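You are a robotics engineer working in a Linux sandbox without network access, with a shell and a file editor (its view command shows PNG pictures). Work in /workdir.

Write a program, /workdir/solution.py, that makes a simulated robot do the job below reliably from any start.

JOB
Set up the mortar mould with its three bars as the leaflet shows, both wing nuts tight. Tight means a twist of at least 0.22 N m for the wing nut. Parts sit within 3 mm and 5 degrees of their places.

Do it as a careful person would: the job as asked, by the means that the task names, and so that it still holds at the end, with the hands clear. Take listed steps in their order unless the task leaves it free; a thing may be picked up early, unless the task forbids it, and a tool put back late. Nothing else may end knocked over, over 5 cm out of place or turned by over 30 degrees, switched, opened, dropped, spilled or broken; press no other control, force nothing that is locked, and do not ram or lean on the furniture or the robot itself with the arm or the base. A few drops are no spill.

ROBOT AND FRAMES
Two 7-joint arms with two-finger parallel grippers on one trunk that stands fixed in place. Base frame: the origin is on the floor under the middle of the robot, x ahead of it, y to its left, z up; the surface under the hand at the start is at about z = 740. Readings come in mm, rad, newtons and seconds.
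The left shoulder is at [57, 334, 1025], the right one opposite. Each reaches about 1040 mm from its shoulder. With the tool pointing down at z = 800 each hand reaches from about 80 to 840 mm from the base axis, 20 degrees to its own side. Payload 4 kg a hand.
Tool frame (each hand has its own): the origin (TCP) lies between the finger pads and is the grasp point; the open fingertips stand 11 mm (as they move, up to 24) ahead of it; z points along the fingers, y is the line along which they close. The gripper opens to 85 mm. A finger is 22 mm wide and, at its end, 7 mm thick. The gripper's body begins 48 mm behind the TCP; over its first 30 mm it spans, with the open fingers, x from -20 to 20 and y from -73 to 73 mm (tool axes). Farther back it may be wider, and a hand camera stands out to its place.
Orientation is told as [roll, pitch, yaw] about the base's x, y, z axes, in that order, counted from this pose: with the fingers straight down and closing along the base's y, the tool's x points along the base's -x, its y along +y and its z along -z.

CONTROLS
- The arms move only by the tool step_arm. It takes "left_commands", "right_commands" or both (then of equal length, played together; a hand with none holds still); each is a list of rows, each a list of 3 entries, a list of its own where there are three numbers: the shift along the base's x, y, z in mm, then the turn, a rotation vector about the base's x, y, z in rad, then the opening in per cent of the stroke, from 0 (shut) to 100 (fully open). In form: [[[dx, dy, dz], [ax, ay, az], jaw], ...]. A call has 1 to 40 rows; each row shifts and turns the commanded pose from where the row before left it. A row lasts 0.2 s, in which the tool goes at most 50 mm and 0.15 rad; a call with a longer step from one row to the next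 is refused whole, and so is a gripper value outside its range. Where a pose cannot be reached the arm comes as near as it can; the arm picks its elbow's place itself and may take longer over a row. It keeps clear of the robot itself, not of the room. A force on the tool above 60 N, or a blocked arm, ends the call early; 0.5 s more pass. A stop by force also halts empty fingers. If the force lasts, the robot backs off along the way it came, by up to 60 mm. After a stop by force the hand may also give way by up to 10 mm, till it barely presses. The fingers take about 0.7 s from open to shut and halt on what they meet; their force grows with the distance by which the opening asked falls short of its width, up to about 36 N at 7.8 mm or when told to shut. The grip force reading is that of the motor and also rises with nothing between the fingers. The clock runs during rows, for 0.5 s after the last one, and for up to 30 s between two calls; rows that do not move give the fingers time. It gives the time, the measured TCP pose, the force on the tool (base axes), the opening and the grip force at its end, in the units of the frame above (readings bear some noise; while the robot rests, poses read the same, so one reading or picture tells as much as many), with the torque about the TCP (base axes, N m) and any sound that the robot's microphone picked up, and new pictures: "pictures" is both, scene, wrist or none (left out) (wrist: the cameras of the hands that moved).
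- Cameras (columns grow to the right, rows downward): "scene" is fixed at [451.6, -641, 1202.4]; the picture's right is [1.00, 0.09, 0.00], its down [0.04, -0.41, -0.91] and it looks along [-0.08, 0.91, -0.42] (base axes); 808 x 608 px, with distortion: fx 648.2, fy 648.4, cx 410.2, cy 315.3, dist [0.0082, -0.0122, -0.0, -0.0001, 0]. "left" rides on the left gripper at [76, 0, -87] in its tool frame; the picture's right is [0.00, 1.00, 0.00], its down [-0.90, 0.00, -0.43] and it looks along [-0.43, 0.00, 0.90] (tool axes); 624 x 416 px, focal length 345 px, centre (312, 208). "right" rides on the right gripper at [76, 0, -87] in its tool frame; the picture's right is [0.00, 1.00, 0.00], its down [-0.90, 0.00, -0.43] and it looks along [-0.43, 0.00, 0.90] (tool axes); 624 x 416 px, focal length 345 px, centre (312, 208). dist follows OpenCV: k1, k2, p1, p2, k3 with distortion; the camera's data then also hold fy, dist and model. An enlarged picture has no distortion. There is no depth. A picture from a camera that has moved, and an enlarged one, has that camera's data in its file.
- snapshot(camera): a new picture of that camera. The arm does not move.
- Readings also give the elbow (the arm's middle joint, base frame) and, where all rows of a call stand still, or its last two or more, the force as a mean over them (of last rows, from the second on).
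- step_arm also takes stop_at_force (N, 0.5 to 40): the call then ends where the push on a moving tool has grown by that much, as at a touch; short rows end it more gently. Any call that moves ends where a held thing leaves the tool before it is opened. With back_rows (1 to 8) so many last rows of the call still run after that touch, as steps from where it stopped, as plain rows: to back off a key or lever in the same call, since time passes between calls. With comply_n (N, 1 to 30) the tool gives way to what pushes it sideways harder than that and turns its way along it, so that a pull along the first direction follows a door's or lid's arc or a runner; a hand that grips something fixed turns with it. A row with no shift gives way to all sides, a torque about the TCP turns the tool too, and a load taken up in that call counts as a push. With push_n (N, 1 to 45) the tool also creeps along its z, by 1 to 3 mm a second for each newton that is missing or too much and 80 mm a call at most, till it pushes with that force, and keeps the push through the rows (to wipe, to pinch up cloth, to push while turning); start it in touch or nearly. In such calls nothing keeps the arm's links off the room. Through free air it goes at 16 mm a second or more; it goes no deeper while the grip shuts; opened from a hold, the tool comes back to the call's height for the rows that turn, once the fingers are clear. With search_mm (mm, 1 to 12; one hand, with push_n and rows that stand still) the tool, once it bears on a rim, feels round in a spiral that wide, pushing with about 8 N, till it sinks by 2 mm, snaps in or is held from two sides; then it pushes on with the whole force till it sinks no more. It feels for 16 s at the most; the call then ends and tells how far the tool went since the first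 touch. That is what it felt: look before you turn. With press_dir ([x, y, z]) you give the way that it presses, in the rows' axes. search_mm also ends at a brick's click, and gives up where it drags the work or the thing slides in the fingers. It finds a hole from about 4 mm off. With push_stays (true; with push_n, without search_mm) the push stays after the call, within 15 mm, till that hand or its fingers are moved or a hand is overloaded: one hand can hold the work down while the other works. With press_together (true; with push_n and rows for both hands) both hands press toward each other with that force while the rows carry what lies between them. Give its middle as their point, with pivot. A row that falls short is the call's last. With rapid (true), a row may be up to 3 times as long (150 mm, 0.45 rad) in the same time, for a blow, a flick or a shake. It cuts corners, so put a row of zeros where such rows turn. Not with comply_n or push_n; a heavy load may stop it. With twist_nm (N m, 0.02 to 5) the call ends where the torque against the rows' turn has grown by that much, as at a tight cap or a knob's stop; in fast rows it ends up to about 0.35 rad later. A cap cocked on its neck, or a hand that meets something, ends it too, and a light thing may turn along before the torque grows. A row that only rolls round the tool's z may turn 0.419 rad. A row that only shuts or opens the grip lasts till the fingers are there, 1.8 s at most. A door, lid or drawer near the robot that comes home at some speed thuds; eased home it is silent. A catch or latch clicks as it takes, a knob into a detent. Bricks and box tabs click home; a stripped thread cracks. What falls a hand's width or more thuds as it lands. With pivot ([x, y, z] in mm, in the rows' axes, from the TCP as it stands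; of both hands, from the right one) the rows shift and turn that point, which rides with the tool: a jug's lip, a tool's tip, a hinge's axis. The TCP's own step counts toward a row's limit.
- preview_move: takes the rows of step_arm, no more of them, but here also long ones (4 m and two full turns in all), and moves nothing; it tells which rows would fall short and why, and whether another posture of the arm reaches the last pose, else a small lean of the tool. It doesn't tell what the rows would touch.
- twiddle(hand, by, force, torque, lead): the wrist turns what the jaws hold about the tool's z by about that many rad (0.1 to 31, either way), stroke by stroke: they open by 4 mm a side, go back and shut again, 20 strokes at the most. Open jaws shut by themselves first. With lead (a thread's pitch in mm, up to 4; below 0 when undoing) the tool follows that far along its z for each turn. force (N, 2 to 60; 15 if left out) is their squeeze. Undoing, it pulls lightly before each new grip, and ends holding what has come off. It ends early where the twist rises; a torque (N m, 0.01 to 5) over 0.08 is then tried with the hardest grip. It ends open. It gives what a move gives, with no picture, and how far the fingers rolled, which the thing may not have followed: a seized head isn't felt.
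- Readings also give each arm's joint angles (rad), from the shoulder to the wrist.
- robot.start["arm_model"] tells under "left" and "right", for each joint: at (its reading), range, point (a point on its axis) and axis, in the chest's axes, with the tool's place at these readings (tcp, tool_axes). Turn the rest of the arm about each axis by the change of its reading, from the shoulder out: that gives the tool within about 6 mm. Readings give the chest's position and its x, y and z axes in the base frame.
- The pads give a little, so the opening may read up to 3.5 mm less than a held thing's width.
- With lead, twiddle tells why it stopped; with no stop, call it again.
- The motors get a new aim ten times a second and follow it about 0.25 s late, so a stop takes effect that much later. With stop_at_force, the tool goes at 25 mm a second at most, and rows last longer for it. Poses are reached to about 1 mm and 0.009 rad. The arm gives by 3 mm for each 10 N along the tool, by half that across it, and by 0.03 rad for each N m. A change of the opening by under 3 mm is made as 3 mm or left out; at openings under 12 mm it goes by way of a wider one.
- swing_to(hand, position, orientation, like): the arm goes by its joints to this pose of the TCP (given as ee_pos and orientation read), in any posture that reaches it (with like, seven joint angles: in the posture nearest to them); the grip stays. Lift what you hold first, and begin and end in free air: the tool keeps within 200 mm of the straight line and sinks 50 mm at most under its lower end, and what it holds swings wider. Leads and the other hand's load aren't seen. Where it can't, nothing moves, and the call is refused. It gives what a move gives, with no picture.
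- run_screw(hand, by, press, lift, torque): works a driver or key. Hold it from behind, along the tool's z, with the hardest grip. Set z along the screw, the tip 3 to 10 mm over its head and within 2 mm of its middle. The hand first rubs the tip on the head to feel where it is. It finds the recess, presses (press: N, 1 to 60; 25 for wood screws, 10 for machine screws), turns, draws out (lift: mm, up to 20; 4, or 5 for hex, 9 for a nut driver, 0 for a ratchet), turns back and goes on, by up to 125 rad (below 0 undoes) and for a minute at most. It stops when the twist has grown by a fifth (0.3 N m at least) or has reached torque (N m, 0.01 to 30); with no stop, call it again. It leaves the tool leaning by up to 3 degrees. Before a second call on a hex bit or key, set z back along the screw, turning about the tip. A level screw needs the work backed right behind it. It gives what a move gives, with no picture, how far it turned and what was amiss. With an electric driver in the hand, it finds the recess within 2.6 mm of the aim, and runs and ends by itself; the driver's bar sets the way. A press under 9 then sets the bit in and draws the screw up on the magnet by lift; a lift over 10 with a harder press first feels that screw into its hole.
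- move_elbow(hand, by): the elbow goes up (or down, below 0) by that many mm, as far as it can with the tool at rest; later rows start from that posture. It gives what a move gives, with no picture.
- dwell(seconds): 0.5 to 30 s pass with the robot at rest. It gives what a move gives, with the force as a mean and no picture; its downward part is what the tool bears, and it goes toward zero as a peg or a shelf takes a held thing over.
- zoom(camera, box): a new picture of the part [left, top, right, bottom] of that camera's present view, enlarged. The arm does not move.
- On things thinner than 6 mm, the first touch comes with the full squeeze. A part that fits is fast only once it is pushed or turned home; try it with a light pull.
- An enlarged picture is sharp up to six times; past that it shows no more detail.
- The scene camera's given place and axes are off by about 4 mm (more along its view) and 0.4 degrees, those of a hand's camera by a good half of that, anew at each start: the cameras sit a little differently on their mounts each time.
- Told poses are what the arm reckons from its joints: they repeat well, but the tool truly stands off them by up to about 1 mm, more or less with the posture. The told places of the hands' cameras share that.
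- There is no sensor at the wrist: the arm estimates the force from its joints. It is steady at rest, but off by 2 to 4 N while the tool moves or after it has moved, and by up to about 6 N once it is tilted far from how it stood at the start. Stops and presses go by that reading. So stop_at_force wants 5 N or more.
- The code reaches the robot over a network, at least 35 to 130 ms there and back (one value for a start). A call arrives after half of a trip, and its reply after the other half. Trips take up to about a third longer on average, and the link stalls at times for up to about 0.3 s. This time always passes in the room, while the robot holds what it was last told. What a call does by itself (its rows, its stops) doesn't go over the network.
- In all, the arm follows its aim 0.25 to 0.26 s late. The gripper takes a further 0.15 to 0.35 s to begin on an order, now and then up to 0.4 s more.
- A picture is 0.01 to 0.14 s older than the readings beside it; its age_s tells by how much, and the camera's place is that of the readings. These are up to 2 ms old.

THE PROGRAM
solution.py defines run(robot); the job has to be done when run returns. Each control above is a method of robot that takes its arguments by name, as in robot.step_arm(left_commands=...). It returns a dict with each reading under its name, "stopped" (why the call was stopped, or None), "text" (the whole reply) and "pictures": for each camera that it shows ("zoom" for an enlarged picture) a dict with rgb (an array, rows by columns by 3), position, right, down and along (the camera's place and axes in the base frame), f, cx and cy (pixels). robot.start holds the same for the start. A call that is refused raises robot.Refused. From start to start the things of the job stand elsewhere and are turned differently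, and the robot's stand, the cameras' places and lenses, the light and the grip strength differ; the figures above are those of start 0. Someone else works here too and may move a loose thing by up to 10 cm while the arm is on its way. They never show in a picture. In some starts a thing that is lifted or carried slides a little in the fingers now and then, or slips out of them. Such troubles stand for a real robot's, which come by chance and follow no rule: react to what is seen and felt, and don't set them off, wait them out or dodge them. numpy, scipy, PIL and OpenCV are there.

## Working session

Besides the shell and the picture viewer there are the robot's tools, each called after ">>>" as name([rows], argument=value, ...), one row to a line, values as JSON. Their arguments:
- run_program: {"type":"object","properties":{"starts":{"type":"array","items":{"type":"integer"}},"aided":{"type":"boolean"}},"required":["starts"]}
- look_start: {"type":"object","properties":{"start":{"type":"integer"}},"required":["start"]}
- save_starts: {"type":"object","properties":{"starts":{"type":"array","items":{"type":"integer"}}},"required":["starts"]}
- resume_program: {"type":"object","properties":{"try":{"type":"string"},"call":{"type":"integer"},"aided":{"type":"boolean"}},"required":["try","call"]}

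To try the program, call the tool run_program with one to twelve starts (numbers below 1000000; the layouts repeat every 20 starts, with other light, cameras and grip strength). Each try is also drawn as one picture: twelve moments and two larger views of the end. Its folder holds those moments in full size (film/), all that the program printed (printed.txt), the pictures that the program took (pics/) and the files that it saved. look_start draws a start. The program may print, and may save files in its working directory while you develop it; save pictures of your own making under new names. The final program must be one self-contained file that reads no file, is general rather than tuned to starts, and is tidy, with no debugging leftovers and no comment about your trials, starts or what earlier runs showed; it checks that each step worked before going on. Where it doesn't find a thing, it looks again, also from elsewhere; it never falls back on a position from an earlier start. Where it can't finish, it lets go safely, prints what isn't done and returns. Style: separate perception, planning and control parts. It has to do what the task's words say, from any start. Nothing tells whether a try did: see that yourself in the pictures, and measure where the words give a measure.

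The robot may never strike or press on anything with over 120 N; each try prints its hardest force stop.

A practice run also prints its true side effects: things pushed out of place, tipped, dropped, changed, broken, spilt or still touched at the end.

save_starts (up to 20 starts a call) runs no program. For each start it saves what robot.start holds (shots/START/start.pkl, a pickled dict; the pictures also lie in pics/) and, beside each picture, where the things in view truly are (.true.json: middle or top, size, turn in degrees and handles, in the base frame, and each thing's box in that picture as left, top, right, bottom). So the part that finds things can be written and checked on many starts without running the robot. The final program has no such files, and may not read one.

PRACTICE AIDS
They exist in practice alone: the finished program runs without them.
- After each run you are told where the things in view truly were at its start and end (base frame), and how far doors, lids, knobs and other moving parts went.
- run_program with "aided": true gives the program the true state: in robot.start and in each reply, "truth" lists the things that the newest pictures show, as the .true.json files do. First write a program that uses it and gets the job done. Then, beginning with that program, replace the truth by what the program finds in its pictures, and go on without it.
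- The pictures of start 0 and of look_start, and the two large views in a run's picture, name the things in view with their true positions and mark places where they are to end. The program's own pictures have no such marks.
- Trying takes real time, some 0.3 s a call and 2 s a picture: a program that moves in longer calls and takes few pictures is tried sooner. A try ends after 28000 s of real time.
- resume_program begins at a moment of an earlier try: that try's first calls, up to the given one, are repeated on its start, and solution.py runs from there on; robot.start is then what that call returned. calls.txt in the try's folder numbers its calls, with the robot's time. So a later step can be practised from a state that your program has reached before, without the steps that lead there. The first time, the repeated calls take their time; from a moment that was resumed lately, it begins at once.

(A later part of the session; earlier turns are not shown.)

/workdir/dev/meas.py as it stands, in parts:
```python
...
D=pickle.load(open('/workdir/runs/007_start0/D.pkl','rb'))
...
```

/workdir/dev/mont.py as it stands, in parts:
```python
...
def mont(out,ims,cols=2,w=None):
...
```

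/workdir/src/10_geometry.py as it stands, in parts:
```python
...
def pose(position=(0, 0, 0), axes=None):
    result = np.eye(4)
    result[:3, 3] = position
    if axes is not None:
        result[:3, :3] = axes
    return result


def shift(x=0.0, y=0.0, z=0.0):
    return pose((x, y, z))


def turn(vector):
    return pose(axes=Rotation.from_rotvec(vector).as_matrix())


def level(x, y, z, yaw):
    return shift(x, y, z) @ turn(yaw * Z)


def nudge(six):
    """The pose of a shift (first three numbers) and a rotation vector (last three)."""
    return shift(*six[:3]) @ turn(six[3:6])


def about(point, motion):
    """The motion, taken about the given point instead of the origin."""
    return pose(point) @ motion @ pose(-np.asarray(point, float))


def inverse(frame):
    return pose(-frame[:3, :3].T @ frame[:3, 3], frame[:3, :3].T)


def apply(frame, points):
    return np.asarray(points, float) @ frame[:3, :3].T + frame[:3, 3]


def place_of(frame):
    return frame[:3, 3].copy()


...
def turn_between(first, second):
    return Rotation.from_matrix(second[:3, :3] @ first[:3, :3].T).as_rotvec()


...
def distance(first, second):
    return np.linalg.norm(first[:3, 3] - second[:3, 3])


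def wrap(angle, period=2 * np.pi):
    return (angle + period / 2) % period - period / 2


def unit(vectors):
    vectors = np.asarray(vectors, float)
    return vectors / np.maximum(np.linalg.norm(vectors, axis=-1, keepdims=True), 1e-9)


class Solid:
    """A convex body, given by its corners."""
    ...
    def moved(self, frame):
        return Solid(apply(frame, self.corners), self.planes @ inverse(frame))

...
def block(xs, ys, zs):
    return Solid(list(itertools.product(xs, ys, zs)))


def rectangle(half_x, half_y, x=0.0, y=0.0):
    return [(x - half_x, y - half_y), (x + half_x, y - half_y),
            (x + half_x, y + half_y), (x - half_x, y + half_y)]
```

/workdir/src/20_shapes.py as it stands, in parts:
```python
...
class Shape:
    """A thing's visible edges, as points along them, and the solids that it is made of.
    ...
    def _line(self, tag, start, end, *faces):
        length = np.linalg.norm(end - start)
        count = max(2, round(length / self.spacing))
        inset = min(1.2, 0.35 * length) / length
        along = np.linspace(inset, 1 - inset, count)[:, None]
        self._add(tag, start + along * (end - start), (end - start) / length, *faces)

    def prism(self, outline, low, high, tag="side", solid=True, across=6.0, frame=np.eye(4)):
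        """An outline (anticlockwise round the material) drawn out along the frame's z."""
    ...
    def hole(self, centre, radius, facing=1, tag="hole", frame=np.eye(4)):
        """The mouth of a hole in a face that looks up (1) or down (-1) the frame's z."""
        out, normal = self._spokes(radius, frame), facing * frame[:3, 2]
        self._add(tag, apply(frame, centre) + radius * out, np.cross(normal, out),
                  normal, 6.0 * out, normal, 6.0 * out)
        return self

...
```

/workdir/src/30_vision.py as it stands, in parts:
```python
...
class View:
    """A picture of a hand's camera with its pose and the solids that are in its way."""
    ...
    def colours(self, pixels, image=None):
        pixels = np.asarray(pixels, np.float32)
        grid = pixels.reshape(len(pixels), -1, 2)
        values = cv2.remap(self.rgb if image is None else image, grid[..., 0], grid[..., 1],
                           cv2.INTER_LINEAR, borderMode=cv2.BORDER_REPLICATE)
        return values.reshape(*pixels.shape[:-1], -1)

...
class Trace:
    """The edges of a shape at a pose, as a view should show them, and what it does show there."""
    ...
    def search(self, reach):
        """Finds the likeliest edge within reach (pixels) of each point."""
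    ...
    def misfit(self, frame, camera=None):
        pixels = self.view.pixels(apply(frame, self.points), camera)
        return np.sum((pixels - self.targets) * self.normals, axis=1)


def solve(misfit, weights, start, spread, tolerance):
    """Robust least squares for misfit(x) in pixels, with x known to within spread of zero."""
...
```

View /workdir/pics/m.png

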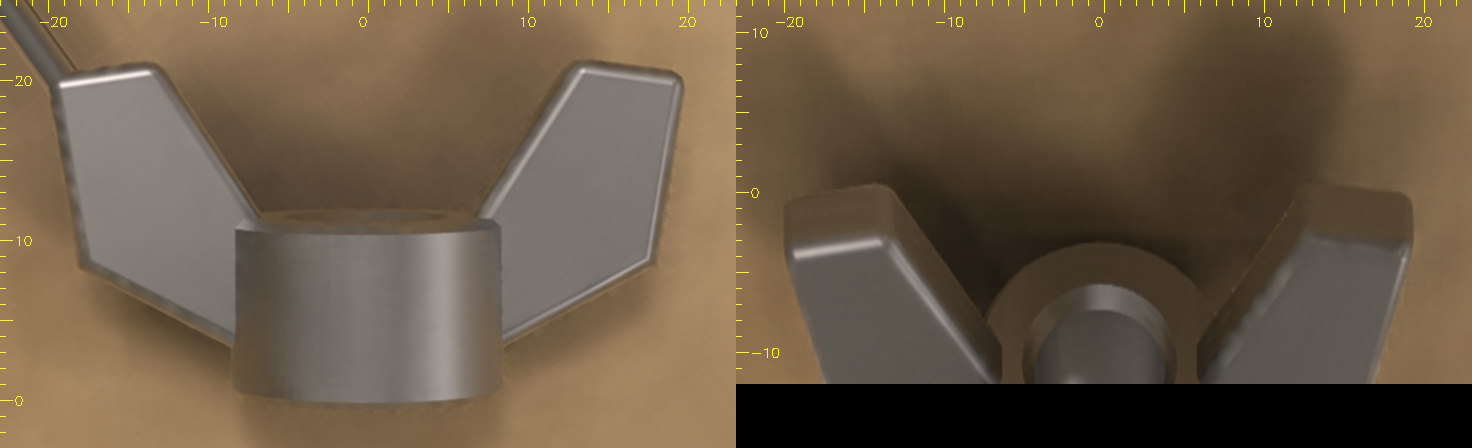

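```bash
cd /workdir; python3 - <<'EOF'
exec(open('dev/meas.py').read())
S=pickle.load(open('shots/0/start.pkl','rb'))
am=S['arm_model']['left']
def fk(q,am=am):
    T=shift(*S['chest position']);pts=[]
    for a,p,d in zip(am['axis'],am['point'],np.array(q)-am['at']):
        pts.append(apply(T,p));T=T@about(p,turn(unit(a)*d))
    return T@pose(am['tcp'],np.array(am['tool_axes']).T),np.array(pts)
def sw(pts):
    s,e,w=pts[1],pts[3],pts[5];u=unit(w-s);up=unit(Z-u*u[2]);side=np.cross(up,u)
    return np.arctan2((e-s)@side,(e-s)@up)/DEG,np.linalg.norm(w-s)
for k in D:
  for d in D[k]:
    T,pts=fk(d['q']);print(k,d['p'].round(),(Rotation.from_matrix(d['R']@np.diag([-1,1,-1])).as_euler('xyz')/DEG).round(),d['q'],np.round(sw(pts)),np.linalg.norm(place_of(T)-d['p']).round(1))
for s in range(0,20,3):
    S=pickle.load(open(f'shots/{s}/start.pkl','rb'))
    for h in('left','right'):
        T,pts=fk(S[h+'_joint angles'],S['arm_model'][h]);print(s,h,np.array(S[h+'_joint angles']),np.round(sw(pts)),pts[1].round(),np.linalg.norm(np.diff(pts[[1,3,5]],axis=0),axis=1),np.linalg.norm(place_of(T)-pts[5]).round(1))
EOF
```

```text
base [526. 250. 937.] [ 0. 15.  0.] [-0.36  0.96 -1.17  1.26  0.69  1.64  2.42] [ 54. 594.] 0.7
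base [418. 250. 909.] [ -0. -20.  -0.] [-0.71  0.45 -1.32  2.27  1.07  0.71  1.8 ] [ 30. 320.] 0.8
base [497. 216. 934.] [ 1.  0. 60.] [-0.35  0.66 -0.99  1.63  0.59  1.19  1.31] [ 35. 506.] 0.9
base [520. 213. 934.] [-0.  0. 96.] [-0.26  0.64 -0.83  1.57  0.5   1.16  0.79] [ 29. 524.] 0.2
base [515. 255. 968.] [-0. 15. 96.] [-0.63  0.61 -1.    1.62  0.3   1.08  1.09] [ 33. 511.] 0.7
base [549. 230. 933.] [  0.   0. 150.] [-0.14  0.61 -0.55  1.48  0.33  1.14  0.05] [ 20. 546.] 0.3
base [555. 254. 934.] [  -0.    0. -174.] [-0.09  0.59 -0.4   1.47  0.25  1.13 -0.46] [ 14. 548.] 0.6
base [568. 160. 941.] [  0. -15. 120.] [ 0.17  0.85 -0.56  1.05  0.52  1.59  0.38] [ 26. 637.] 0.4
wall [443. 608. 865.] [ 0. 20. 90.] [-1.26  0.95 -0.95  1.42  0.45  1.27  1.9 ] [ 43. 559.] 0.9
wall [436. 560. 910.] [ 0.  0. 45.] [-1.22  0.75 -1.13  1.7   0.73  1.18  2.26] [ 42. 487.] 0.6
wall [454. 564. 910.] [  0.  -0. 150.] [-0.95  0.58 -0.63  1.66  0.39  1.03  0.71] [ 21. 500.] 0.0
frame [610. 580. 904.] [ 0. 10. 90.] [-0.81  1.03 -0.87  0.92  0.54  1.48  1.74] [ 44. 659.] 0.4
frame [589. 554. 922.] [-0. -0. 45.] [-0.83  0.93 -0.99  1.18  0.75  1.4   2.29] [ 46. 612.] 0.3
guide [437. 248. 900.] [-0. 15.  0.] [-0.48  0.87 -1.19  1.66  0.64  1.39  2.29] [ 49. 499.] 0.9
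guide [419. 248. 920.] [ 0. 10. 90.] [-0.61  0.45 -0.93  1.96  0.25  0.87  1.15] [ 24. 416.] 0.7
rack [348.  43. 889.] [ 0. 15. -0.] [ 0.02  0.88 -1.16  1.66  0.59  1.27  1.85] [ 49. 500.] 0.4
rack [324.  30. 899.] [-0.  0. 90.] [ 0.36  0.49 -0.68  1.87  0.38  0.91  0.35] [ 19. 441.] 0.7
rack [299.  18. 895.] [  0. -10.  45.] [ 0.48  0.56 -0.82  1.86  0.64  1.06  0.75] [ 25. 444.] 0.6
bars [520. -29. 906.] [  0. -30.   0.] [ 0.4   0.72 -0.76  1.67  1.2   0.97  1.42] [ 29. 498.] 0.2
bars [605. -29. 929.] [-0. 10. -0.] [ 0.45  1.22 -0.92  0.26  0.75  1.88  2.45] [ 54. 728.] 0.4
bars [560.   1. 923.] [  0. -15. -40.] [ 0.01  0.89 -1.12  1.42  0.94  1.09  2.62] [ 48. 558.] 1.1
nut [ 394. -115.  830.] [ 0. 20.  0.] [ 0.44  1.15 -0.94  1.05  0.53  1.43  1.95] [ 49. 636.] 0.8
nut [ 346. -149.  833.] [ -0. -20.  54.] [ 0.97  0.98 -0.49  1.16  0.68  1.38  0.65] [ 24. 616.] 0.7
nut [336. -90. 833.] [  0. -20. -36.] [ 0.56  0.72 -0.78  1.94  1.23  0.69  1.63] [ 29. 421.] 0.6
nut [375. -89. 838.] [   0.  -10. -100.] [ 0.18  1.35 -1.62  1.64  1.36  1.43  3.05] [ 85. 504.] 0.8
0 left [-0.65  0.72 -1.35  1.36  0.7   1.59  2.53] [ 51. 573.] [  57.  334. 1025.] [420.81 314.36] 309.5
0 right [ 0.02  0.59 -0.69  1.27  0.37  1.41  2.46] [-25. 594.] [  60. -335. 1025.] [420.79 314.43] 309.5
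3 left [-0.09  0.26 -0.64  1.52  0.16  1.41  2.58] [ 12. 536.] [  59.  335. 1025.] [420.81 314.44] 309.5
3 right [-0.68  0.57 -1.37  1.5   0.56  1.52  2.46] [-43. 538.] [  57. -334. 1025.] [420.79 314.4 ] 309.5
6 left [ 0.36  0.39 -0.34  1.18  0.13  1.59  2.47] [ 10. 614.] [  62.  335. 1025.] [420.78 314.49] 309.5
6 right [ 2.13 -0.59  1.42  1.51  0.59  1.7   2.49] [-52. 544.] [  65. -327. 1025.] [420.84 314.4 ] 309.5
9 left [-0.3   0.41 -0.79  1.39  0.29  1.46  2.67] [ 21. 567.] [  58.  335. 1025.] [420.81 314.36] 309.5
9 right [-0.09  0.33 -0.73  1.5   0.22  1.4   2.49] [-16. 541.] [  59. -335. 1025.] [420.8  314.49] 309.5
12 left [-0.09  0.26 -0.64  1.5   0.15  1.43  2.58] [ 12. 540.] [  60.  336. 1025.] [420.79 314.37] 309.5
12 right [-0.24  0.26 -0.82  1.44  0.19  1.52  2.57] [-16. 554.] [  59. -335. 1025.] [420.82 314.39] 309.5
15 left [ 0.14  0.29 -0.41  1.51  0.12  1.37  2.58] [  9. 540.] [  61.  335. 1025.] [420.74 314.44] 309.5
15 right [-0.61  0.57 -1.26  1.55  0.55  1.42  2.46] [-39. 526.] [  57. -334. 1025.] [420.81 314.47] 309.5
18 left [ 0.    0.22 -0.48  1.47  0.1   1.48  2.66] [  8. 548.] [  60.  335. 1025.] [420.72 314.46] 309.5
18 right [-0.4   0.52 -1.05  1.4   0.45  1.48  2.51] [-32. 564.] [  58. -335. 1025.] [420.83 314.42] 309.5
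```

```bash
cd /workdir/src; cat > 25_models.py <<'EOF'

# A part's frame has its origin under its middle, x along its length and z up as it is built in.
PLATE_TOP, WALL_TOP, FRAME_TOP, GUIDE_TOP, STUD_TOP = 12.0, 52.0, 68.0, 80.0, 96.0
STUD_X, PIN_X, PIN_Y, PIN_TOP = 110.0, 86.0, 26.0, 24.0
GROOVES = (-72.0, -24.0, 24.0, 72.0)
BAR_HOLES = (-48.0, 0.0, 48.0)
COLLAR_LOW, COLLAR_HIGH = 58.0, 76.0
RACK_SLOTS, HOLDER_HOLES, HOLDER_FLOOR = (-66.0, -22.0, 22.0, 66.0), (-55.0, 0.0, 55.0), 6.0
WING = [(7.0, 2.6), (18.1, 8.4), (19.8, 20.3), (13.0, 21.2), (6.7, 11.2)]
BOSS_RADIUS, BOSS_HEIGHT = 8.4, 11.2
THREAD_PITCH = 1.25


def base_shape():
    shape = Shape("mould base").prism(rectangle(128, 50), 0, PLATE_TOP)
    for end in (-1, 1):
        stud = (end * STUD_X, 0)
        shape.rod(stud, PLATE_TOP, STUD_TOP - 1, 3.95, rims=(False, False), tag="stud")
        shape.rod(stud, STUD_TOP - 1, STUD_TOP, 3.9, 3.1, rims=(False, True), tag="stud")
        for side in (-1, 1):
            pin = (end * PIN_X, side * PIN_Y)
            shape.rod(pin, PLATE_TOP, PIN_TOP - 4, 3, rims=(False, False), tag="pin")
            shape.rod(pin, PIN_TOP - 4, PIN_TOP, 3, 1.75, rims=(False, True), tag="pin")
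    return shape


def wall_shape():
    """The grooves are on the side of positive y."""
    outline = [(-94, -6), (94, -6), (94, 6)]
    for x in GROOVES[::-1]:
        outline += [(x + 4.25, 6), (x + 4.25, 2), (x - 4.25, 2), (x - 4.25, 6)]
    shape = Shape("wall", 2.0).prism(outline + [(-94, 6)], 0, 40)
    for end in (-1, 1):
        shape.hole((end * PIN_X, 0, 39.8), 3.3).hole((end * PIN_X, 0, 0.2), 3.3, facing=-1)
    return shape


def frame_shape():
    half = [(98, -28), (122, -12), (122, 12), (98, 28)]
    shape = Shape("hopper frame").prism(half + [(-x, -y) for x, y in half], 0, 16, solid=False)
    shape.prism(rectangle(68, 21)[::-1], 0, 16, tag="window", solid=False)
    for end in (-1, 1):
        shape.hole((end * STUD_X, 0, 15.2), 4.5).hole((end * STUD_X, 0, 0.8), 4.5, facing=-1)
        shape.solids.append(block((-68, 68), (21 * end, 28 * end), (0, 16)))
        shape.solids.append(Solid([(end * x, y, z) for x, y in half + [(68, 28), (68, -28)]
                                   for z in (0, 15.3)]))
    return shape


def guide_shape():
    shape = Shape("bar guide").prism(rectangle(122, 9), 0, 12, solid=False)
    shape.solids.append(block((-122, 122), (-9, 9), (0, 11.3)))
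    for x in (-STUD_X, *BAR_HOLES, STUD_X):
        shape.hole((x, 0, 11.2), 4.5).hole((x, 0, 0.8), 4.5, facing=-1)
    return shape


def bar_shape(name):
    shape = Shape(name, 2.0).rod((0, 0), 0, COLLAR_LOW, 3.8, rims=(True, False), tag="shank")
    shape.rod((0, 0), COLLAR_LOW + 0.5, COLLAR_HIGH - 0.5, 8.4, tag="collar")
    return shape.rod((0, 0), COLLAR_HIGH - 0.5, 83.6, 4.0, rims=(False, True), tag="head")


def nut_shape():
    """The wings stand along x."""
    shape = Shape("wing nut", 1.5).rod((0, 0), 0.2, BOSS_HEIGHT - 0.2, BOSS_RADIUS, tag="boss")
    shape.hole((0, 0, BOSS_HEIGHT - 0.2), 4.4).hole((0, 0, 0.2), 4.4, facing=-1)
    for yaw in (0, np.pi):
        shape.prism(WING, -2.1, 2.1, tag="wing", frame=turn(yaw * Z) @ turn(90 * DEG * X))
    return shape


def rack_shape():
    shape = Shape("divider holder").prism(rectangle(90, 30), 0, 18, solid=False)
    shape.solids.append(block((-90, 90), (-30, 30), (0, 18)))
    return shape


BASE, WALL, FRAME, GUIDE, NUT = base_shape(), wall_shape(), frame_shape(), guide_shape(), nut_shape()
DIVIDER = Shape("divider", 2.0).prism(rectangle(3.85, 23.35), 0.1, 39.9)
BLACK_BAR, YELLOW_BAR = bar_shape("black bar"), bar_shape("yellow bar")
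RACK, HOLDER = rack_shape(), Shape("bar holder").prism(rectangle(77, 26), 0, 32)

FULL_OPENING = 85.0


def fingertip(opening):
    """How far the fingertips stand ahead of the TCP."""
    return np.sqrt(57.5 ** 2 - (opening / 2 - 5.6) ** 2) - 33.0


def finger_solids(opening):
    """The fingers and their links in the tool frame."""
    face, tip = opening / 2, fingertip(opening)
    sections = (
        (11.0, [(face, tip), (face + 7.5, tip), (face, tip - 38), (face + 13, tip - 24),
                (face + 14, tip - 38)]),
        (13.5, [(face + 2, tip - 38), (face + 15, tip - 33), (face + 31, tip - 47),
                (face + 31, tip - 56), (face + 2, tip - 50)]),
        (19.5, [(face + 1.5, tip - 41), (face + 12, tip - 41), (face + 30, tip - 54),
                (min(face + 58, 70), -80), (8, -80)]))
    return [Solid([(x, side * y, z) for x in (-half, half) for y, z in section])
            for side in (-1, 1) for half, section in sections]


PALM = block((-38, 38), (-38, 38), (-150, -68))

EOF
cat > 50_arm.py <<'EOF'

# ======================================================================================
# Control: one arm with its gripper and camera
# ======================================================================================

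DOWN = pose(axes=np.diag([-1.0, 1.0, -1.0]))
ROW_SHIFT, ROW_TURN, ROLL_TURN, MOST_ROWS = 40.0, 0.14, 0.4, 40


class Setback(Exception):
    """A step did not work out; it may be tried again."""


class Reach:
    """Where an arm's wrist can go, with the elbow up and leaning a little outward."""

    UPPER_ARM, FOREARM, HAND = 420.8, 314.4, 309.5
    LEAN = 25 * DEG

    def __init__(self, start, side):
        self.model = start["arm_model"][side]
        self.chest = pose(start["chest position"], np.array(start["chest axes"]).T)
        self.shoulder = apply(self.chest, np.mean(self.model["point"][1:2], axis=0))
        self.sign = 1 if side == "left" else -1

    def wrist(self, tool):
        """The wrist's distance from the shoulder, its bend and the axis that it bends about."""
        way = tool[:3, 3] - self.HAND * tool[:3, 2] - self.shoulder
        span, ahead = np.linalg.norm(way), unit(way)
        up = unit(Z - ahead * ahead[2])
        outward = np.cos(self.LEAN) * up + self.sign * np.sin(self.LEAN) * np.cross(up, ahead)
        cosine = np.clip((self.UPPER_ARM ** 2 + span ** 2 - self.FOREARM ** 2)
                         / (2 * self.UPPER_ARM * span), -1, 1)
        elbow = self.UPPER_ARM * (cosine * ahead + np.sqrt(1 - cosine ** 2) * outward)
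        forearm = unit(way - elbow)
        return span, np.arccos(forearm @ tool[:3, 2]), unit(np.cross(forearm, tool[:3, 2]))

    def roll(self, tool):
        """The last joint's angle about the tool's z; it cannot pass through half a turn."""
        hinge = self.wrist(tool)[2]
        return np.arctan2(hinge @ tool[:3, 0], -hinge @ tool[:3, 1])

    def strain(self, tool):
        """0 for an easy pose, 1 at the edge of what the arm can do."""
        span, bend, _ = self.wrist(tool)
        return max(0.0, (span - 640) / 85, (320 - span) / 65, (bend - 1.7) / 0.3,
                   (0.7 - bend) / 0.45, (abs(self.roll(tool)) - 2.5) / 0.75)

    def path(self, start, goal, joint):
        """Poses on the way, turning the way round that the last joint allows."""
        first = self.roll(start)
        first += wrap(self.sign * joint - first) - (self.sign * joint - first) and 0.0
        first = self.sign * joint + wrap(first - self.sign * joint)
        last = self.roll(goal)
        tilt = np.cross(start[:3, 2], goal[:3, 2])
        tilt = unit(tilt) * np.arctan2(np.linalg.norm(tilt), start[:3, 2] @ goal[:3, 2])
        count = 2 + int(distance(start, goal) / 60 + (abs(last - first) + np.linalg.norm(tilt)) / 0.3)
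        poses = []
        for part in np.arange(1, count + 1) / count:
            tool = turn(part * tilt) @ start
            tool[:3, 3] = start[:3, 3] + part * (goal[:3, 3] - start[:3, 3])
            poses.append(tool @ turn((first + part * (last - first) - self.roll(tool)) * Z))
        return poses


class Arm:
    def __init__(self, robot, side):
        self.robot, self.side = robot, side
        self.reach = Reach(robot.start, side)
        self.mount = np.eye(4)
        self.read(robot.start)
        self.aim, self.jaw = self.tool, 100.0
        self.lens = inverse(self.tool) @ View(robot.start["pictures"][side]).told

    def read(self, reply):
        value = lambda name: reply[f"{self.side}_{name}"]
        axes = Rotation.from_euler("xyz", value("orientation")).as_matrix()
        self.tool = pose(value("ee_pos"), axes) @ DOWN
        self.joints = np.array(value("joint angles"))
        self.force, self.moment = np.array(value("ft_force")), np.array(value("moment"))
        self.opening, self.squeeze = value("opening"), value("finger_force")
        self.stopped, self.text = reply["stopped"], reply["text"]

    def rows(self, poses, pace=ROW_SHIFT, swing=ROW_TURN):
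        rows, last = [], self.aim
        for goal in poses:
            move, spin = goal[:3, 3] - last[:3, 3], turn_between(last, goal)
            count = max(1, int(np.ceil(max(np.linalg.norm(move) / pace,
                                           np.linalg.norm(spin) / swing) - 1e-6)))
            rows += [[(move / count).tolist(), (spin / count).tolist(), self.jaw]] * count
            last = goal
        return rows

    def play(self, rows, **options):
        """Runs the rows; tells whether all of them were carried out."""
        for first in range(0, len(rows), MOST_ROWS):
            part = rows[first:first + MOST_ROWS]
            self.read(self.robot.step_arm(**{f"{self.side}_commands": part}, **options))
            if self.stopped or "out of reach" in self.text:
                self.aim = self.tool
                return False
            for move, spin, _ in part:
                self.aim = pose(self.aim[:3, 3] + move, (turn(spin) @ self.aim)[:3, :3])
        return True

    def move(self, *poses, pace=ROW_SHIFT, swing=ROW_TURN, **options):
        return self.play(self.rows(poses, pace, swing), **options)

    def rest(self, rows=2, **options):
        return self.play([[[0, 0, 0], [0, 0, 0], self.jaw]] * rows, **options)

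    def set_jaws(self, opening):
        self.jaw = float(np.clip(100 * opening / FULL_OPENING, 0, 100))

    def grip(self, opening):
        self.set_jaws(opening)
        self.rest(3)

    def view(self, picture):
        view = View(picture, self.mount)
        view.tool = view.told @ inverse(self.lens)
        view.blockers = [solid.moved(view.tool) for solid in finger_solids(self.opening) + [PALM]]
        return view

    def look(self):
        return self.view(self.robot.snapshot(camera=self.side)["pictures"][self.side])

    def zoom(self, view, points, margin=12):
        """An enlarged picture of the part of the present view that holds the points."""
        pixels = view.pixels(points)
        low, high = pixels.min(axis=0) - margin, pixels.max(axis=0) + margin
        size = view.size * np.clip(np.max((high - low) / view.size), 1 / 5, 1)
        corner = np.clip((low + high - size) / 2, 0, view.size - size)
        box = [int(round(number)) for number in (*corner, *(corner + size))]
        return self.view(self.robot.zoom(camera=self.side, box=box)["pictures"]["zoom"])

EOF
sed -i '/and 0.0$/d' 50_arm.py
cat > ../dev/load.py <<'EOF'
import glob as _g, pickle, sys, os, json, time
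for _f in sorted(_g.glob('/workdir/src/[0-8]*.py')):exec(compile(open(_f).read(),_f,'exec'))
sys.path.insert(0,'/workdir/dev');from mont import mont
np.set_printoptions(precision=2,suppress=True,linewidth=170)
def draw(v,trs=(),s=1,solids=()):
    im=cv2.resize(v.rgb.astype(np.uint8)[:,:,::-1],None,fx=s,fy=s,interpolation=cv2.INTER_CUBIC)
    for so in solids:
        c=so.corners; loc=apply(inverse(v.frame),c)
        if (loc[:,2]<3).any():continue
        h=cv2.convexHull(np.round((v.pixels(c)+.5)*s).astype(np.int32));cv2.polylines(im,[h],True,(255,255,0),1)
    for t in trs:
        for p,q,w in zip(t.pixels,t.targets,t.weights):
            c=(0,255,0) if w>0 and np.linalg.norm(p-q)<1 else (0,0,255)
            cv2.circle(im,tuple(np.round(((p+.5)*s-.5)*16).astype(int)),int(11*max(1,s*.7)),c,-1,cv2.LINE_AA,4)
    return im
def P(T):
    return '[%.1f %.1f %.1f | %s]'%(*T[:3,3],' '.join('%.1f'%a for a in Rotation.from_matrix(T[:3,:3]).as_euler('xyz')/DEG))
EOF
cd /workdir; cat > solution.py <<'EOF'
exec(open('/workdir/dev/load.py').read())
def run(robot):
    L=Arm(robot,'left');ims=[]
    L.move(level(450,400,950,0)@DOWN)
    for w in (85,56,40,17,8):
        t=time.time();L.grip(w);v=L.look();print(w,L.opening,L.squeeze,time.time()-t)
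        ims.append(draw(v,solids=v.blockers))
    print(P(L.lens))
    for g in (level(500,100,950,200*DEG),level(400,500,950,-30*DEG),level(600,0,950,-100*DEG)):
        g=g@DOWN
        ok=L.move(*L.reach.path(L.aim,g,L.joints[6]));print(ok,P(inverse(g)@L.tool),L.joints,L.reach.roll(g),L.reach.wrist(g)[:2])
    z=robot.zoom(camera='scene',box=[400,150,700,400])
    ims.append(z['pictures']['zoom']['rgb'][:416,:624,::-1])
    mont('o.png',ims,2)
EOF
```

```text
(no output)
```

>>> run_program(starts=[0])

```text
start 0: the program ran to its end; ended at 28 s after 15 calls; force stops 0; side effects: none; picture: runs/008_start0/film.png
truly, at the start (base frame, mm): mould base middle [516.0, 250.0, 788.0], turned -84.0 degrees; grooved wall middle [373.0, 548.0, 760.0], turned -71.0 degrees; grooved wall middle [444.0, 570.0, 760.0], turned -94.0 degrees; brass divider middle [323.0, 109.0, 766.0], turned -89.0 degrees; brass divider middle [324.0, 65.0, 766.0], turned -89.0 degrees; brass divider middle [324.0, 21.0, 766.0], turned -89.0 degrees; brass divider middle [325.0, -23.0, 766.0], turned -89.0 degrees; red hopper frame middle [610.0, 574.0, 748.0], turned -88.0 degrees; blue bar guide middle [419.0, 248.0, 746.0], turned -90.0 degrees; black collared bar middle [595.0, -29.0, 788.0], turned -97.0 degrees; yellow collared bar middle [588.0, -83.0, 788.0], turned -97.0 degrees; black collared bar middle [602.0, 26.0, 788.0], turned -97.0 degrees; wing nut middle [391.0, 83.0, 748.0], turned 108.0 degrees; wing nut middle [370.0, -115.0, 748.0], turned -126.0 degrees; bar holder middle [595.0, -29.0, 756.0], turned -97.0 degrees; leaflet middle [825.0, 236.0, 873.0], turned -81.0 degrees
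truly, at the end (base frame, mm): mould base middle [516.0, 250.0, 788.0], turned -84.0 degrees; grooved wall middle [373.0, 548.0, 760.0], turned -71.0 degrees; grooved wall middle [444.0, 570.0, 760.0], turned -94.0 degrees; brass divider middle [323.0, 109.0, 766.0], turned -89.0 degrees; brass divider middle [324.0, 65.0, 766.0], turned -89.0 degrees; brass divider middle [324.0, 21.0, 766.0], turned -89.0 degrees; brass divider middle [325.0, -23.0, 766.0], turned -89.0 degrees; red hopper frame middle [610.0, 574.0, 748.0], turned -88.0 degrees; blue bar guide middle [419.0, 248.0, 746.0], turned -90.0 degrees; black collared bar middle [595.0, -29.0, 788.0], turned -97.0 degrees; yellow collared bar middle [588.0, -83.0, 788.0], turned -97.0 degrees; black collared bar middle [602.0, 26.0, 788.0], turned -97.0 degrees; wing nut middle [391.0, 83.0, 748.0], turned 108.0 degrees; wing nut middle [370.0, -115.0, 748.0], turned -126.0 degrees; bar holder middle [595.0, -29.0, 756.0], turned -97.0 degrees; leaflet middle [825.0, 236.0, 873.0], turned -81.0 degrees
85 85.3 0.0 0.9817233085632324
56 56.4 0.0 1.2381317615509033
40 40.5 0.1 1.387331247329712
17 17.2 0.0 1.0546114444732666
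8 8.8 0.0 1.0744142532348633
[75.7 0.8 -87.7 | -25.4 -0.1 90.0]
True [0.3 -0.4 0.1 | -0.0 -0.2 39.9] [ 0.15  0.59 -0.53  1.46  0.31  1.19 -0.39] 1.1818446216478091 (np.float64(553.626058920117), np.float64(1.222038089092193))
True [-1.4 0.5 -0.6 | 0.4 -0.1 -20.0] [-1.34  0.79 -1.51  1.83  0.81  1.35  2.94] 2.613833412826498 (np.float64(447.6010512894499), np.float64(1.0840213037142037))
True [1.2 0.9 0.6 | -0.1 0.0 -179.9] [ 0.31  0.96 -0.74  0.8   0.58  1.53  0.94] 2.1354525891796294 (np.float64(679.7282788846003), np.float64(1.506514800720266))
```

View /workdir/runs/008_start0/o.png

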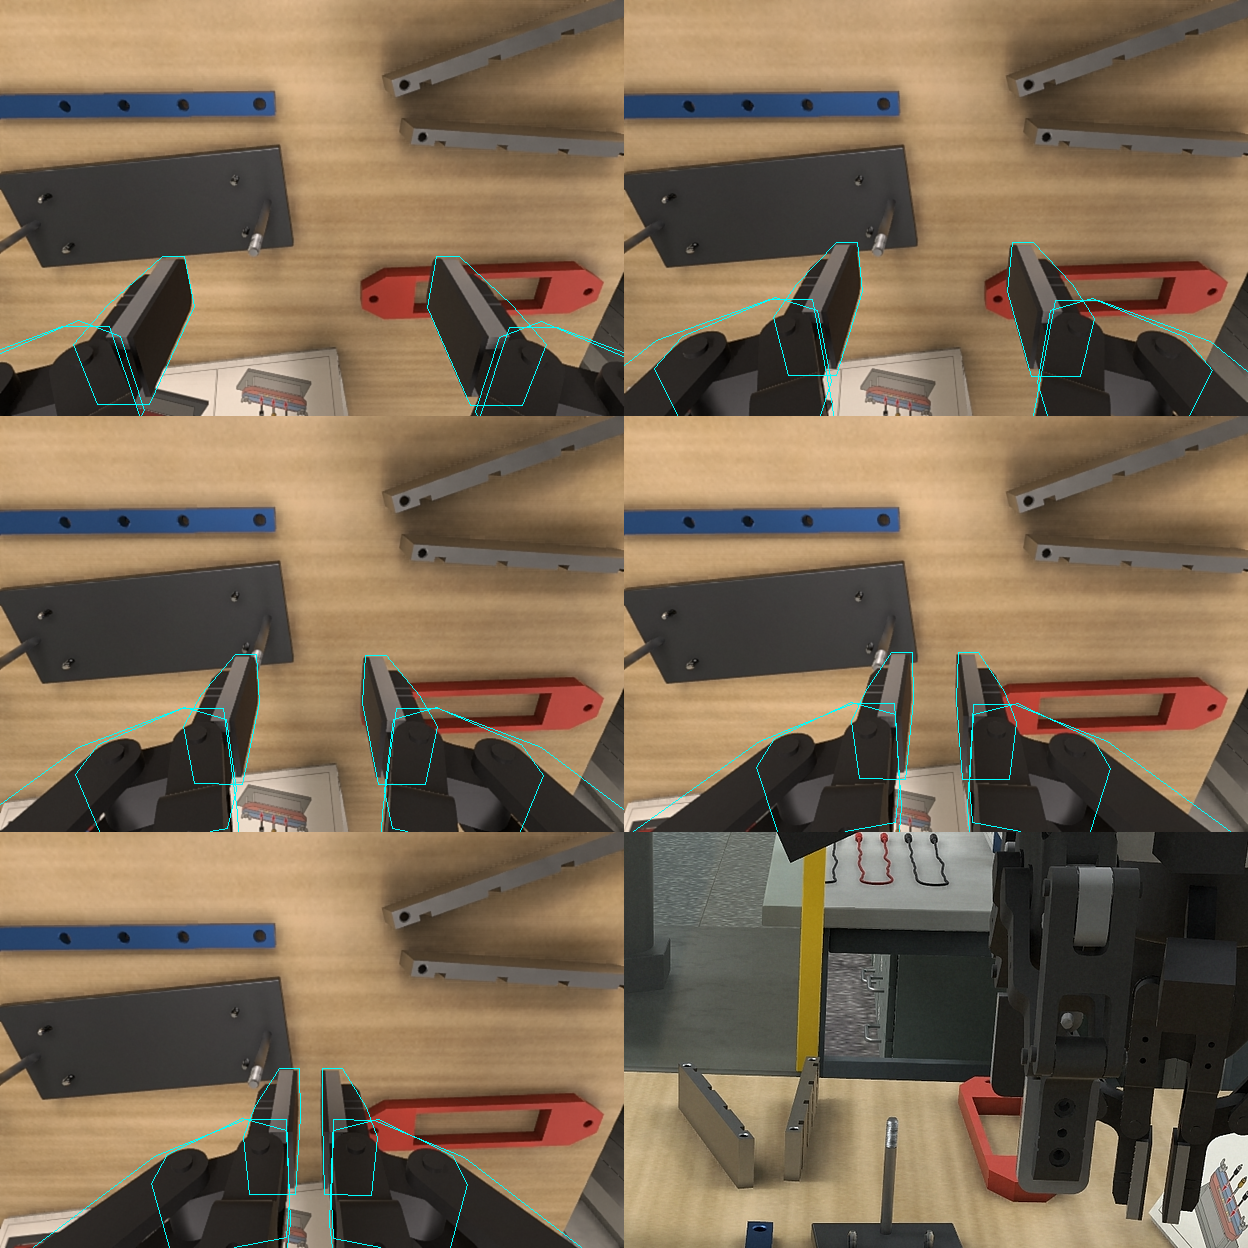

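```bash
cd /workdir; sed -i 's/np.arctan2(hinge @ tool\[:3, 0\], -hinge @ tool\[:3, 1\])/np.arctan2(-hinge @ tool[:3, 0], -hinge @ tool[:3, 1])/' src/50_arm.py; python3 - <<'EOF'
exec(open('dev/load.py').read())
ims=[]
for s,h in ((0,'left'),(3,'right'),(9,'left'),(14,'right')):
    S=pickle.load(open(f'shots/{s}/start.pkl','rb'))
    im=S['pictures'][h]['rgb'][235:416,70:220,::-1].astype(float)
    im=(255*(im/255)**.6).astype(np.uint8)
    ims.append(cv2.resize(im,None,fx=3,fy=3,interpolation=cv2.INTER_CUBIC))
mont('pics/m.png',ims,4)
class R:pass
L=[]
for s in range(20):
    R.start=pickle.load(open(f'shots/{s}/start.pkl','rb'))
    for h in('left','right'):
        a=Arm(R,h);L.append([*place_of(a.lens),*Rotation.from_matrix(a.lens[:3,:3]).as_euler('xyz')/DEG,R.start['pictures'][h]['f'],R.start['pictures'][h]['cx'],R.start['pictures'][h]['cy'],a.opening])
L=np.array(L);print(L.mean(0),L.std(0));print(L[:6])
EOF
```

```text
[ 75.65  -0.09 -87.01 -25.47  -0.02  89.97 345.1  312.   208.    85.16] [0.75 0.62 0.33 0.06 0.07 0.06 0.   0.   0.   0.11]
[[ 75.72   0.8  -87.65 -25.36  -0.14  89.98 345.1  312.   208.    85.3 ]
 [ 75.43   1.2  -86.55 -25.41  -0.11  90.06 345.1  312.   208.    85.3 ]
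 [ 76.12  -0.85 -87.05 -25.61   0.03  89.92 345.1  312.   208.    85.1 ]
 [ 76.5   -0.85 -86.9  -25.61   0.08  89.91 345.1  312.   208.    85.1 ]
 [ 74.97  -0.2  -87.15 -25.5    0.05  89.96 345.1  312.   208.    85.1 ]
 [ 75.02  -0.78 -86.85 -25.45   0.02  89.88 345.1  312.   208.    85.1 ]]
```

View /workdir/pics/m.png

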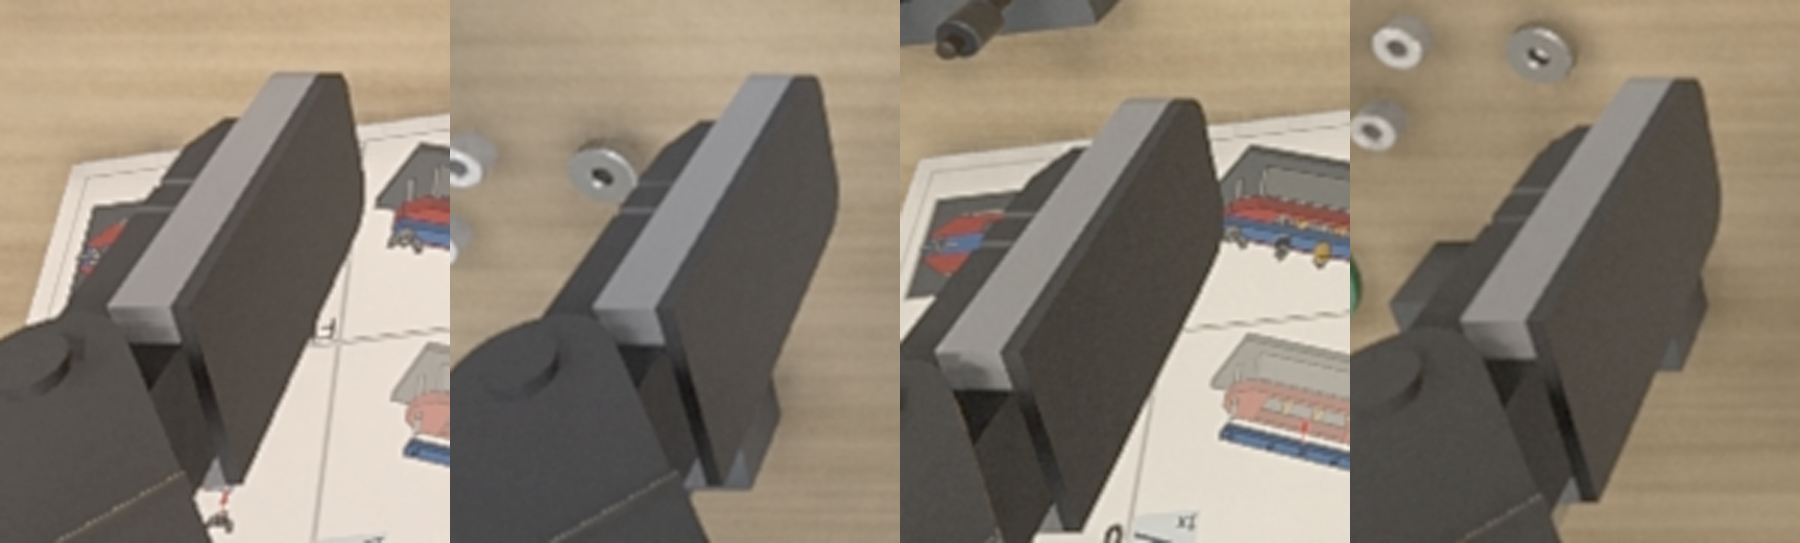

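```bash
cd /workdir; python3 - <<'EOF'
exec(open('dev/load.py').read())
D=pickle.load(open('runs/007_start0/D.pkl','rb'))
L=[]
for k in D:
  for d in D[k]:
    T=inverse(pose(d['p'],d['R']))@View(d['pic']).told
    L.append([*place_of(T),*Rotation.from_matrix(T[:3,:3]).as_euler('xyz')/DEG])
L=np.array(L);print(L.mean(0),L.std(0))
NOM=pose((75.7,0,-87),Rotation.from_euler('xyz',[-25.47,0,90],degrees=True).as_matrix())
def pads(op,g):
    sh=Shape('pads',1.5);tip=fingertip(op);face=op/2
    for s in(-1,1):
        def line(tag,a,b):
            a=np.array(a,float)*[1,s,1]+[0,s*face,tip];b=np.array(b,float)*[1,s,1]+[0,s*face,tip]
            sh._line(tag,a,b,X,9*X,X,9*Y)
        line('in',(11,g[0],-36),(11,g[0],-4))
        line('out',(11,g[1],-36),(11,g[1],-4))
        line('far',(-11,0,-34),(-11,0,-5))
        line('tip',(-7,0,0),(7,0,0))
        line('end',(11+g[2],0.5,g[2]),(11+g[2],6,g[2]))
    return sh
class R:pass
res=[];ims=[]
for s in range(20):
    R.start=pickle.load(open(f'shots/{s}/start.pkl','rb'))
    for h in('left','right'):
        v=View(R.start['pictures'][h]);op=R.start[h+'_opening']
        sh=pads(op,(1.4,6.6,-0.8))
        E=sh.edges[:,0];Tn=sh.edges[:,1]
        # coarse: image shift
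        v.frame=NOM
        px=v.pixels(E);al=unit(v.pixels(E+.1*Tn)-px);nr=al[:,::-1]*(1,-1)
        g=cv2.GaussianBlur(v.rgb.mean(2),(0,0),1.5);gx=cv2.Sobel(g,cv2.CV_32F,1,0);gy=cv2.Sobel(g,cv2.CV_32F,0,1);G=np.dstack([gx,gy])
        best=max((np.sqrt(np.abs((v.colours(px+[a,b],G)*nr).sum(1))).sum(),a,b) for a in range(-18,19) for b in range(-18,19))
        x=np.array([-best[1]/3,-best[2]/3,0,0,0,0.]);sp=np.array([3,3,3,.004,.004,.004])
        for r in(4,3,2,1.5,1.5):
            v.frame=NOM@nudge(x)
            t=Trace.__new__(Trace);t.view=v;t.points=E;t.tags=sh.tags;t.pixels=v.pixels(E);t.along=al;t.normals=nr;t.search(r)
            x,C=solve(lambda x:t.misfit(np.eye(4),NOM@nudge(x)),t.weights,x,sp,r/3)
        m=t.misfit(np.eye(4),NOM@nudge(x));sg=np.sign(E[:,1])
        a=Arm(R,h)
        res.append([*x[:3],*x[3:]*1e3,*[np.median((m*np.where(k=='end',sg,sg))[(sh.tags==k)&(t.weights>0)]) for k in('in','out','far','tip','end')],*place_of(inverse(NOM)@a.lens)])
        if s<2:ims.append(draw(v,[t],3)[700:,200:1700])
res=np.array(res);print(res[:10]);print(res.mean(0),res.std(0));print(np.corrcoef(res[:,[0,1,2,11,12,13]].T)[:3,3:])
mont('pics/m.png',ims[:2],1)
EOF
```

```text
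[ 75.38   0.35 -87.38 -25.43  -0.03  90.  ] [0.55 0.68 0.22 0.08 0.1  0.05]
[[ 1.02  0.92 -1.42 -0.52 -0.24  0.25  0.05 -0.17  0.1  -0.01 -0.08  0.8   0.26 -0.6 ]
 [ 0.52 -1.25 -2.71 -0.22 -0.12  1.13  0.19 -0.16 -0.03 -0.02  0.84  1.2   0.05  0.52]
 [-2.56  1.89 -1.52 -0.61 -0.7  -0.01  0.13 -0.22  0.08 -0.03  0.19 -0.85 -0.36 -0.23]
 [-0.79  2.26  1.33 -0.46  0.45  0.7   0.24 -0.22 -0.    0.09 -0.02 -0.85 -0.76 -0.25]
 [ 1.97 -0.44  0.83  0.03  0.31 -0.32  0.14 -0.28  0.07  0.02 -0.02 -0.2   0.72  0.18]
 [-0.45 -1.35 -0.28 -0.54  0.51  0.48  0.07 -0.16  0.07  0.01  0.01 -0.78  0.55  0.42]
 [ 0.3   1.69 -2.97 -0.81  0.83  1.98  0.12 -0.14  0.06 -0.02 -1.36 -0.15 -0.46 -0.66]
 [-1.36  0.52 -2.03  0.44 -1.82 -0.85  0.   -0.03  0.08 -0.01  0.44  0.15 -1.1  -0.28]
 [ 1.54  1.08  1.57 -0.22  1.31  1.32 -0.08 -0.01  0.34  0.   -1.47  0.71  0.62 -0.2 ]
 [-0.21  1.15  1.47 -1.03 -0.88 -0.18  0.22 -0.17  0.02 -0.03 -0.23  0.15  0.95  0.56]]
[ 0.18  0.5  -0.15 -0.15 -0.19  0.25  0.08 -0.13  0.1  -0.03 -0.12 -0.09  0.05  0.01] [1.54 1.74 1.56 0.62 1.04 1.06 0.13 0.09 0.11 0.32 0.58 0.62 0.71 0.41]
[[ 0.01  0.19  0.17]
 [ 0.2  -0.16 -0.31]
 [-0.1   0.36  0.25]]
```

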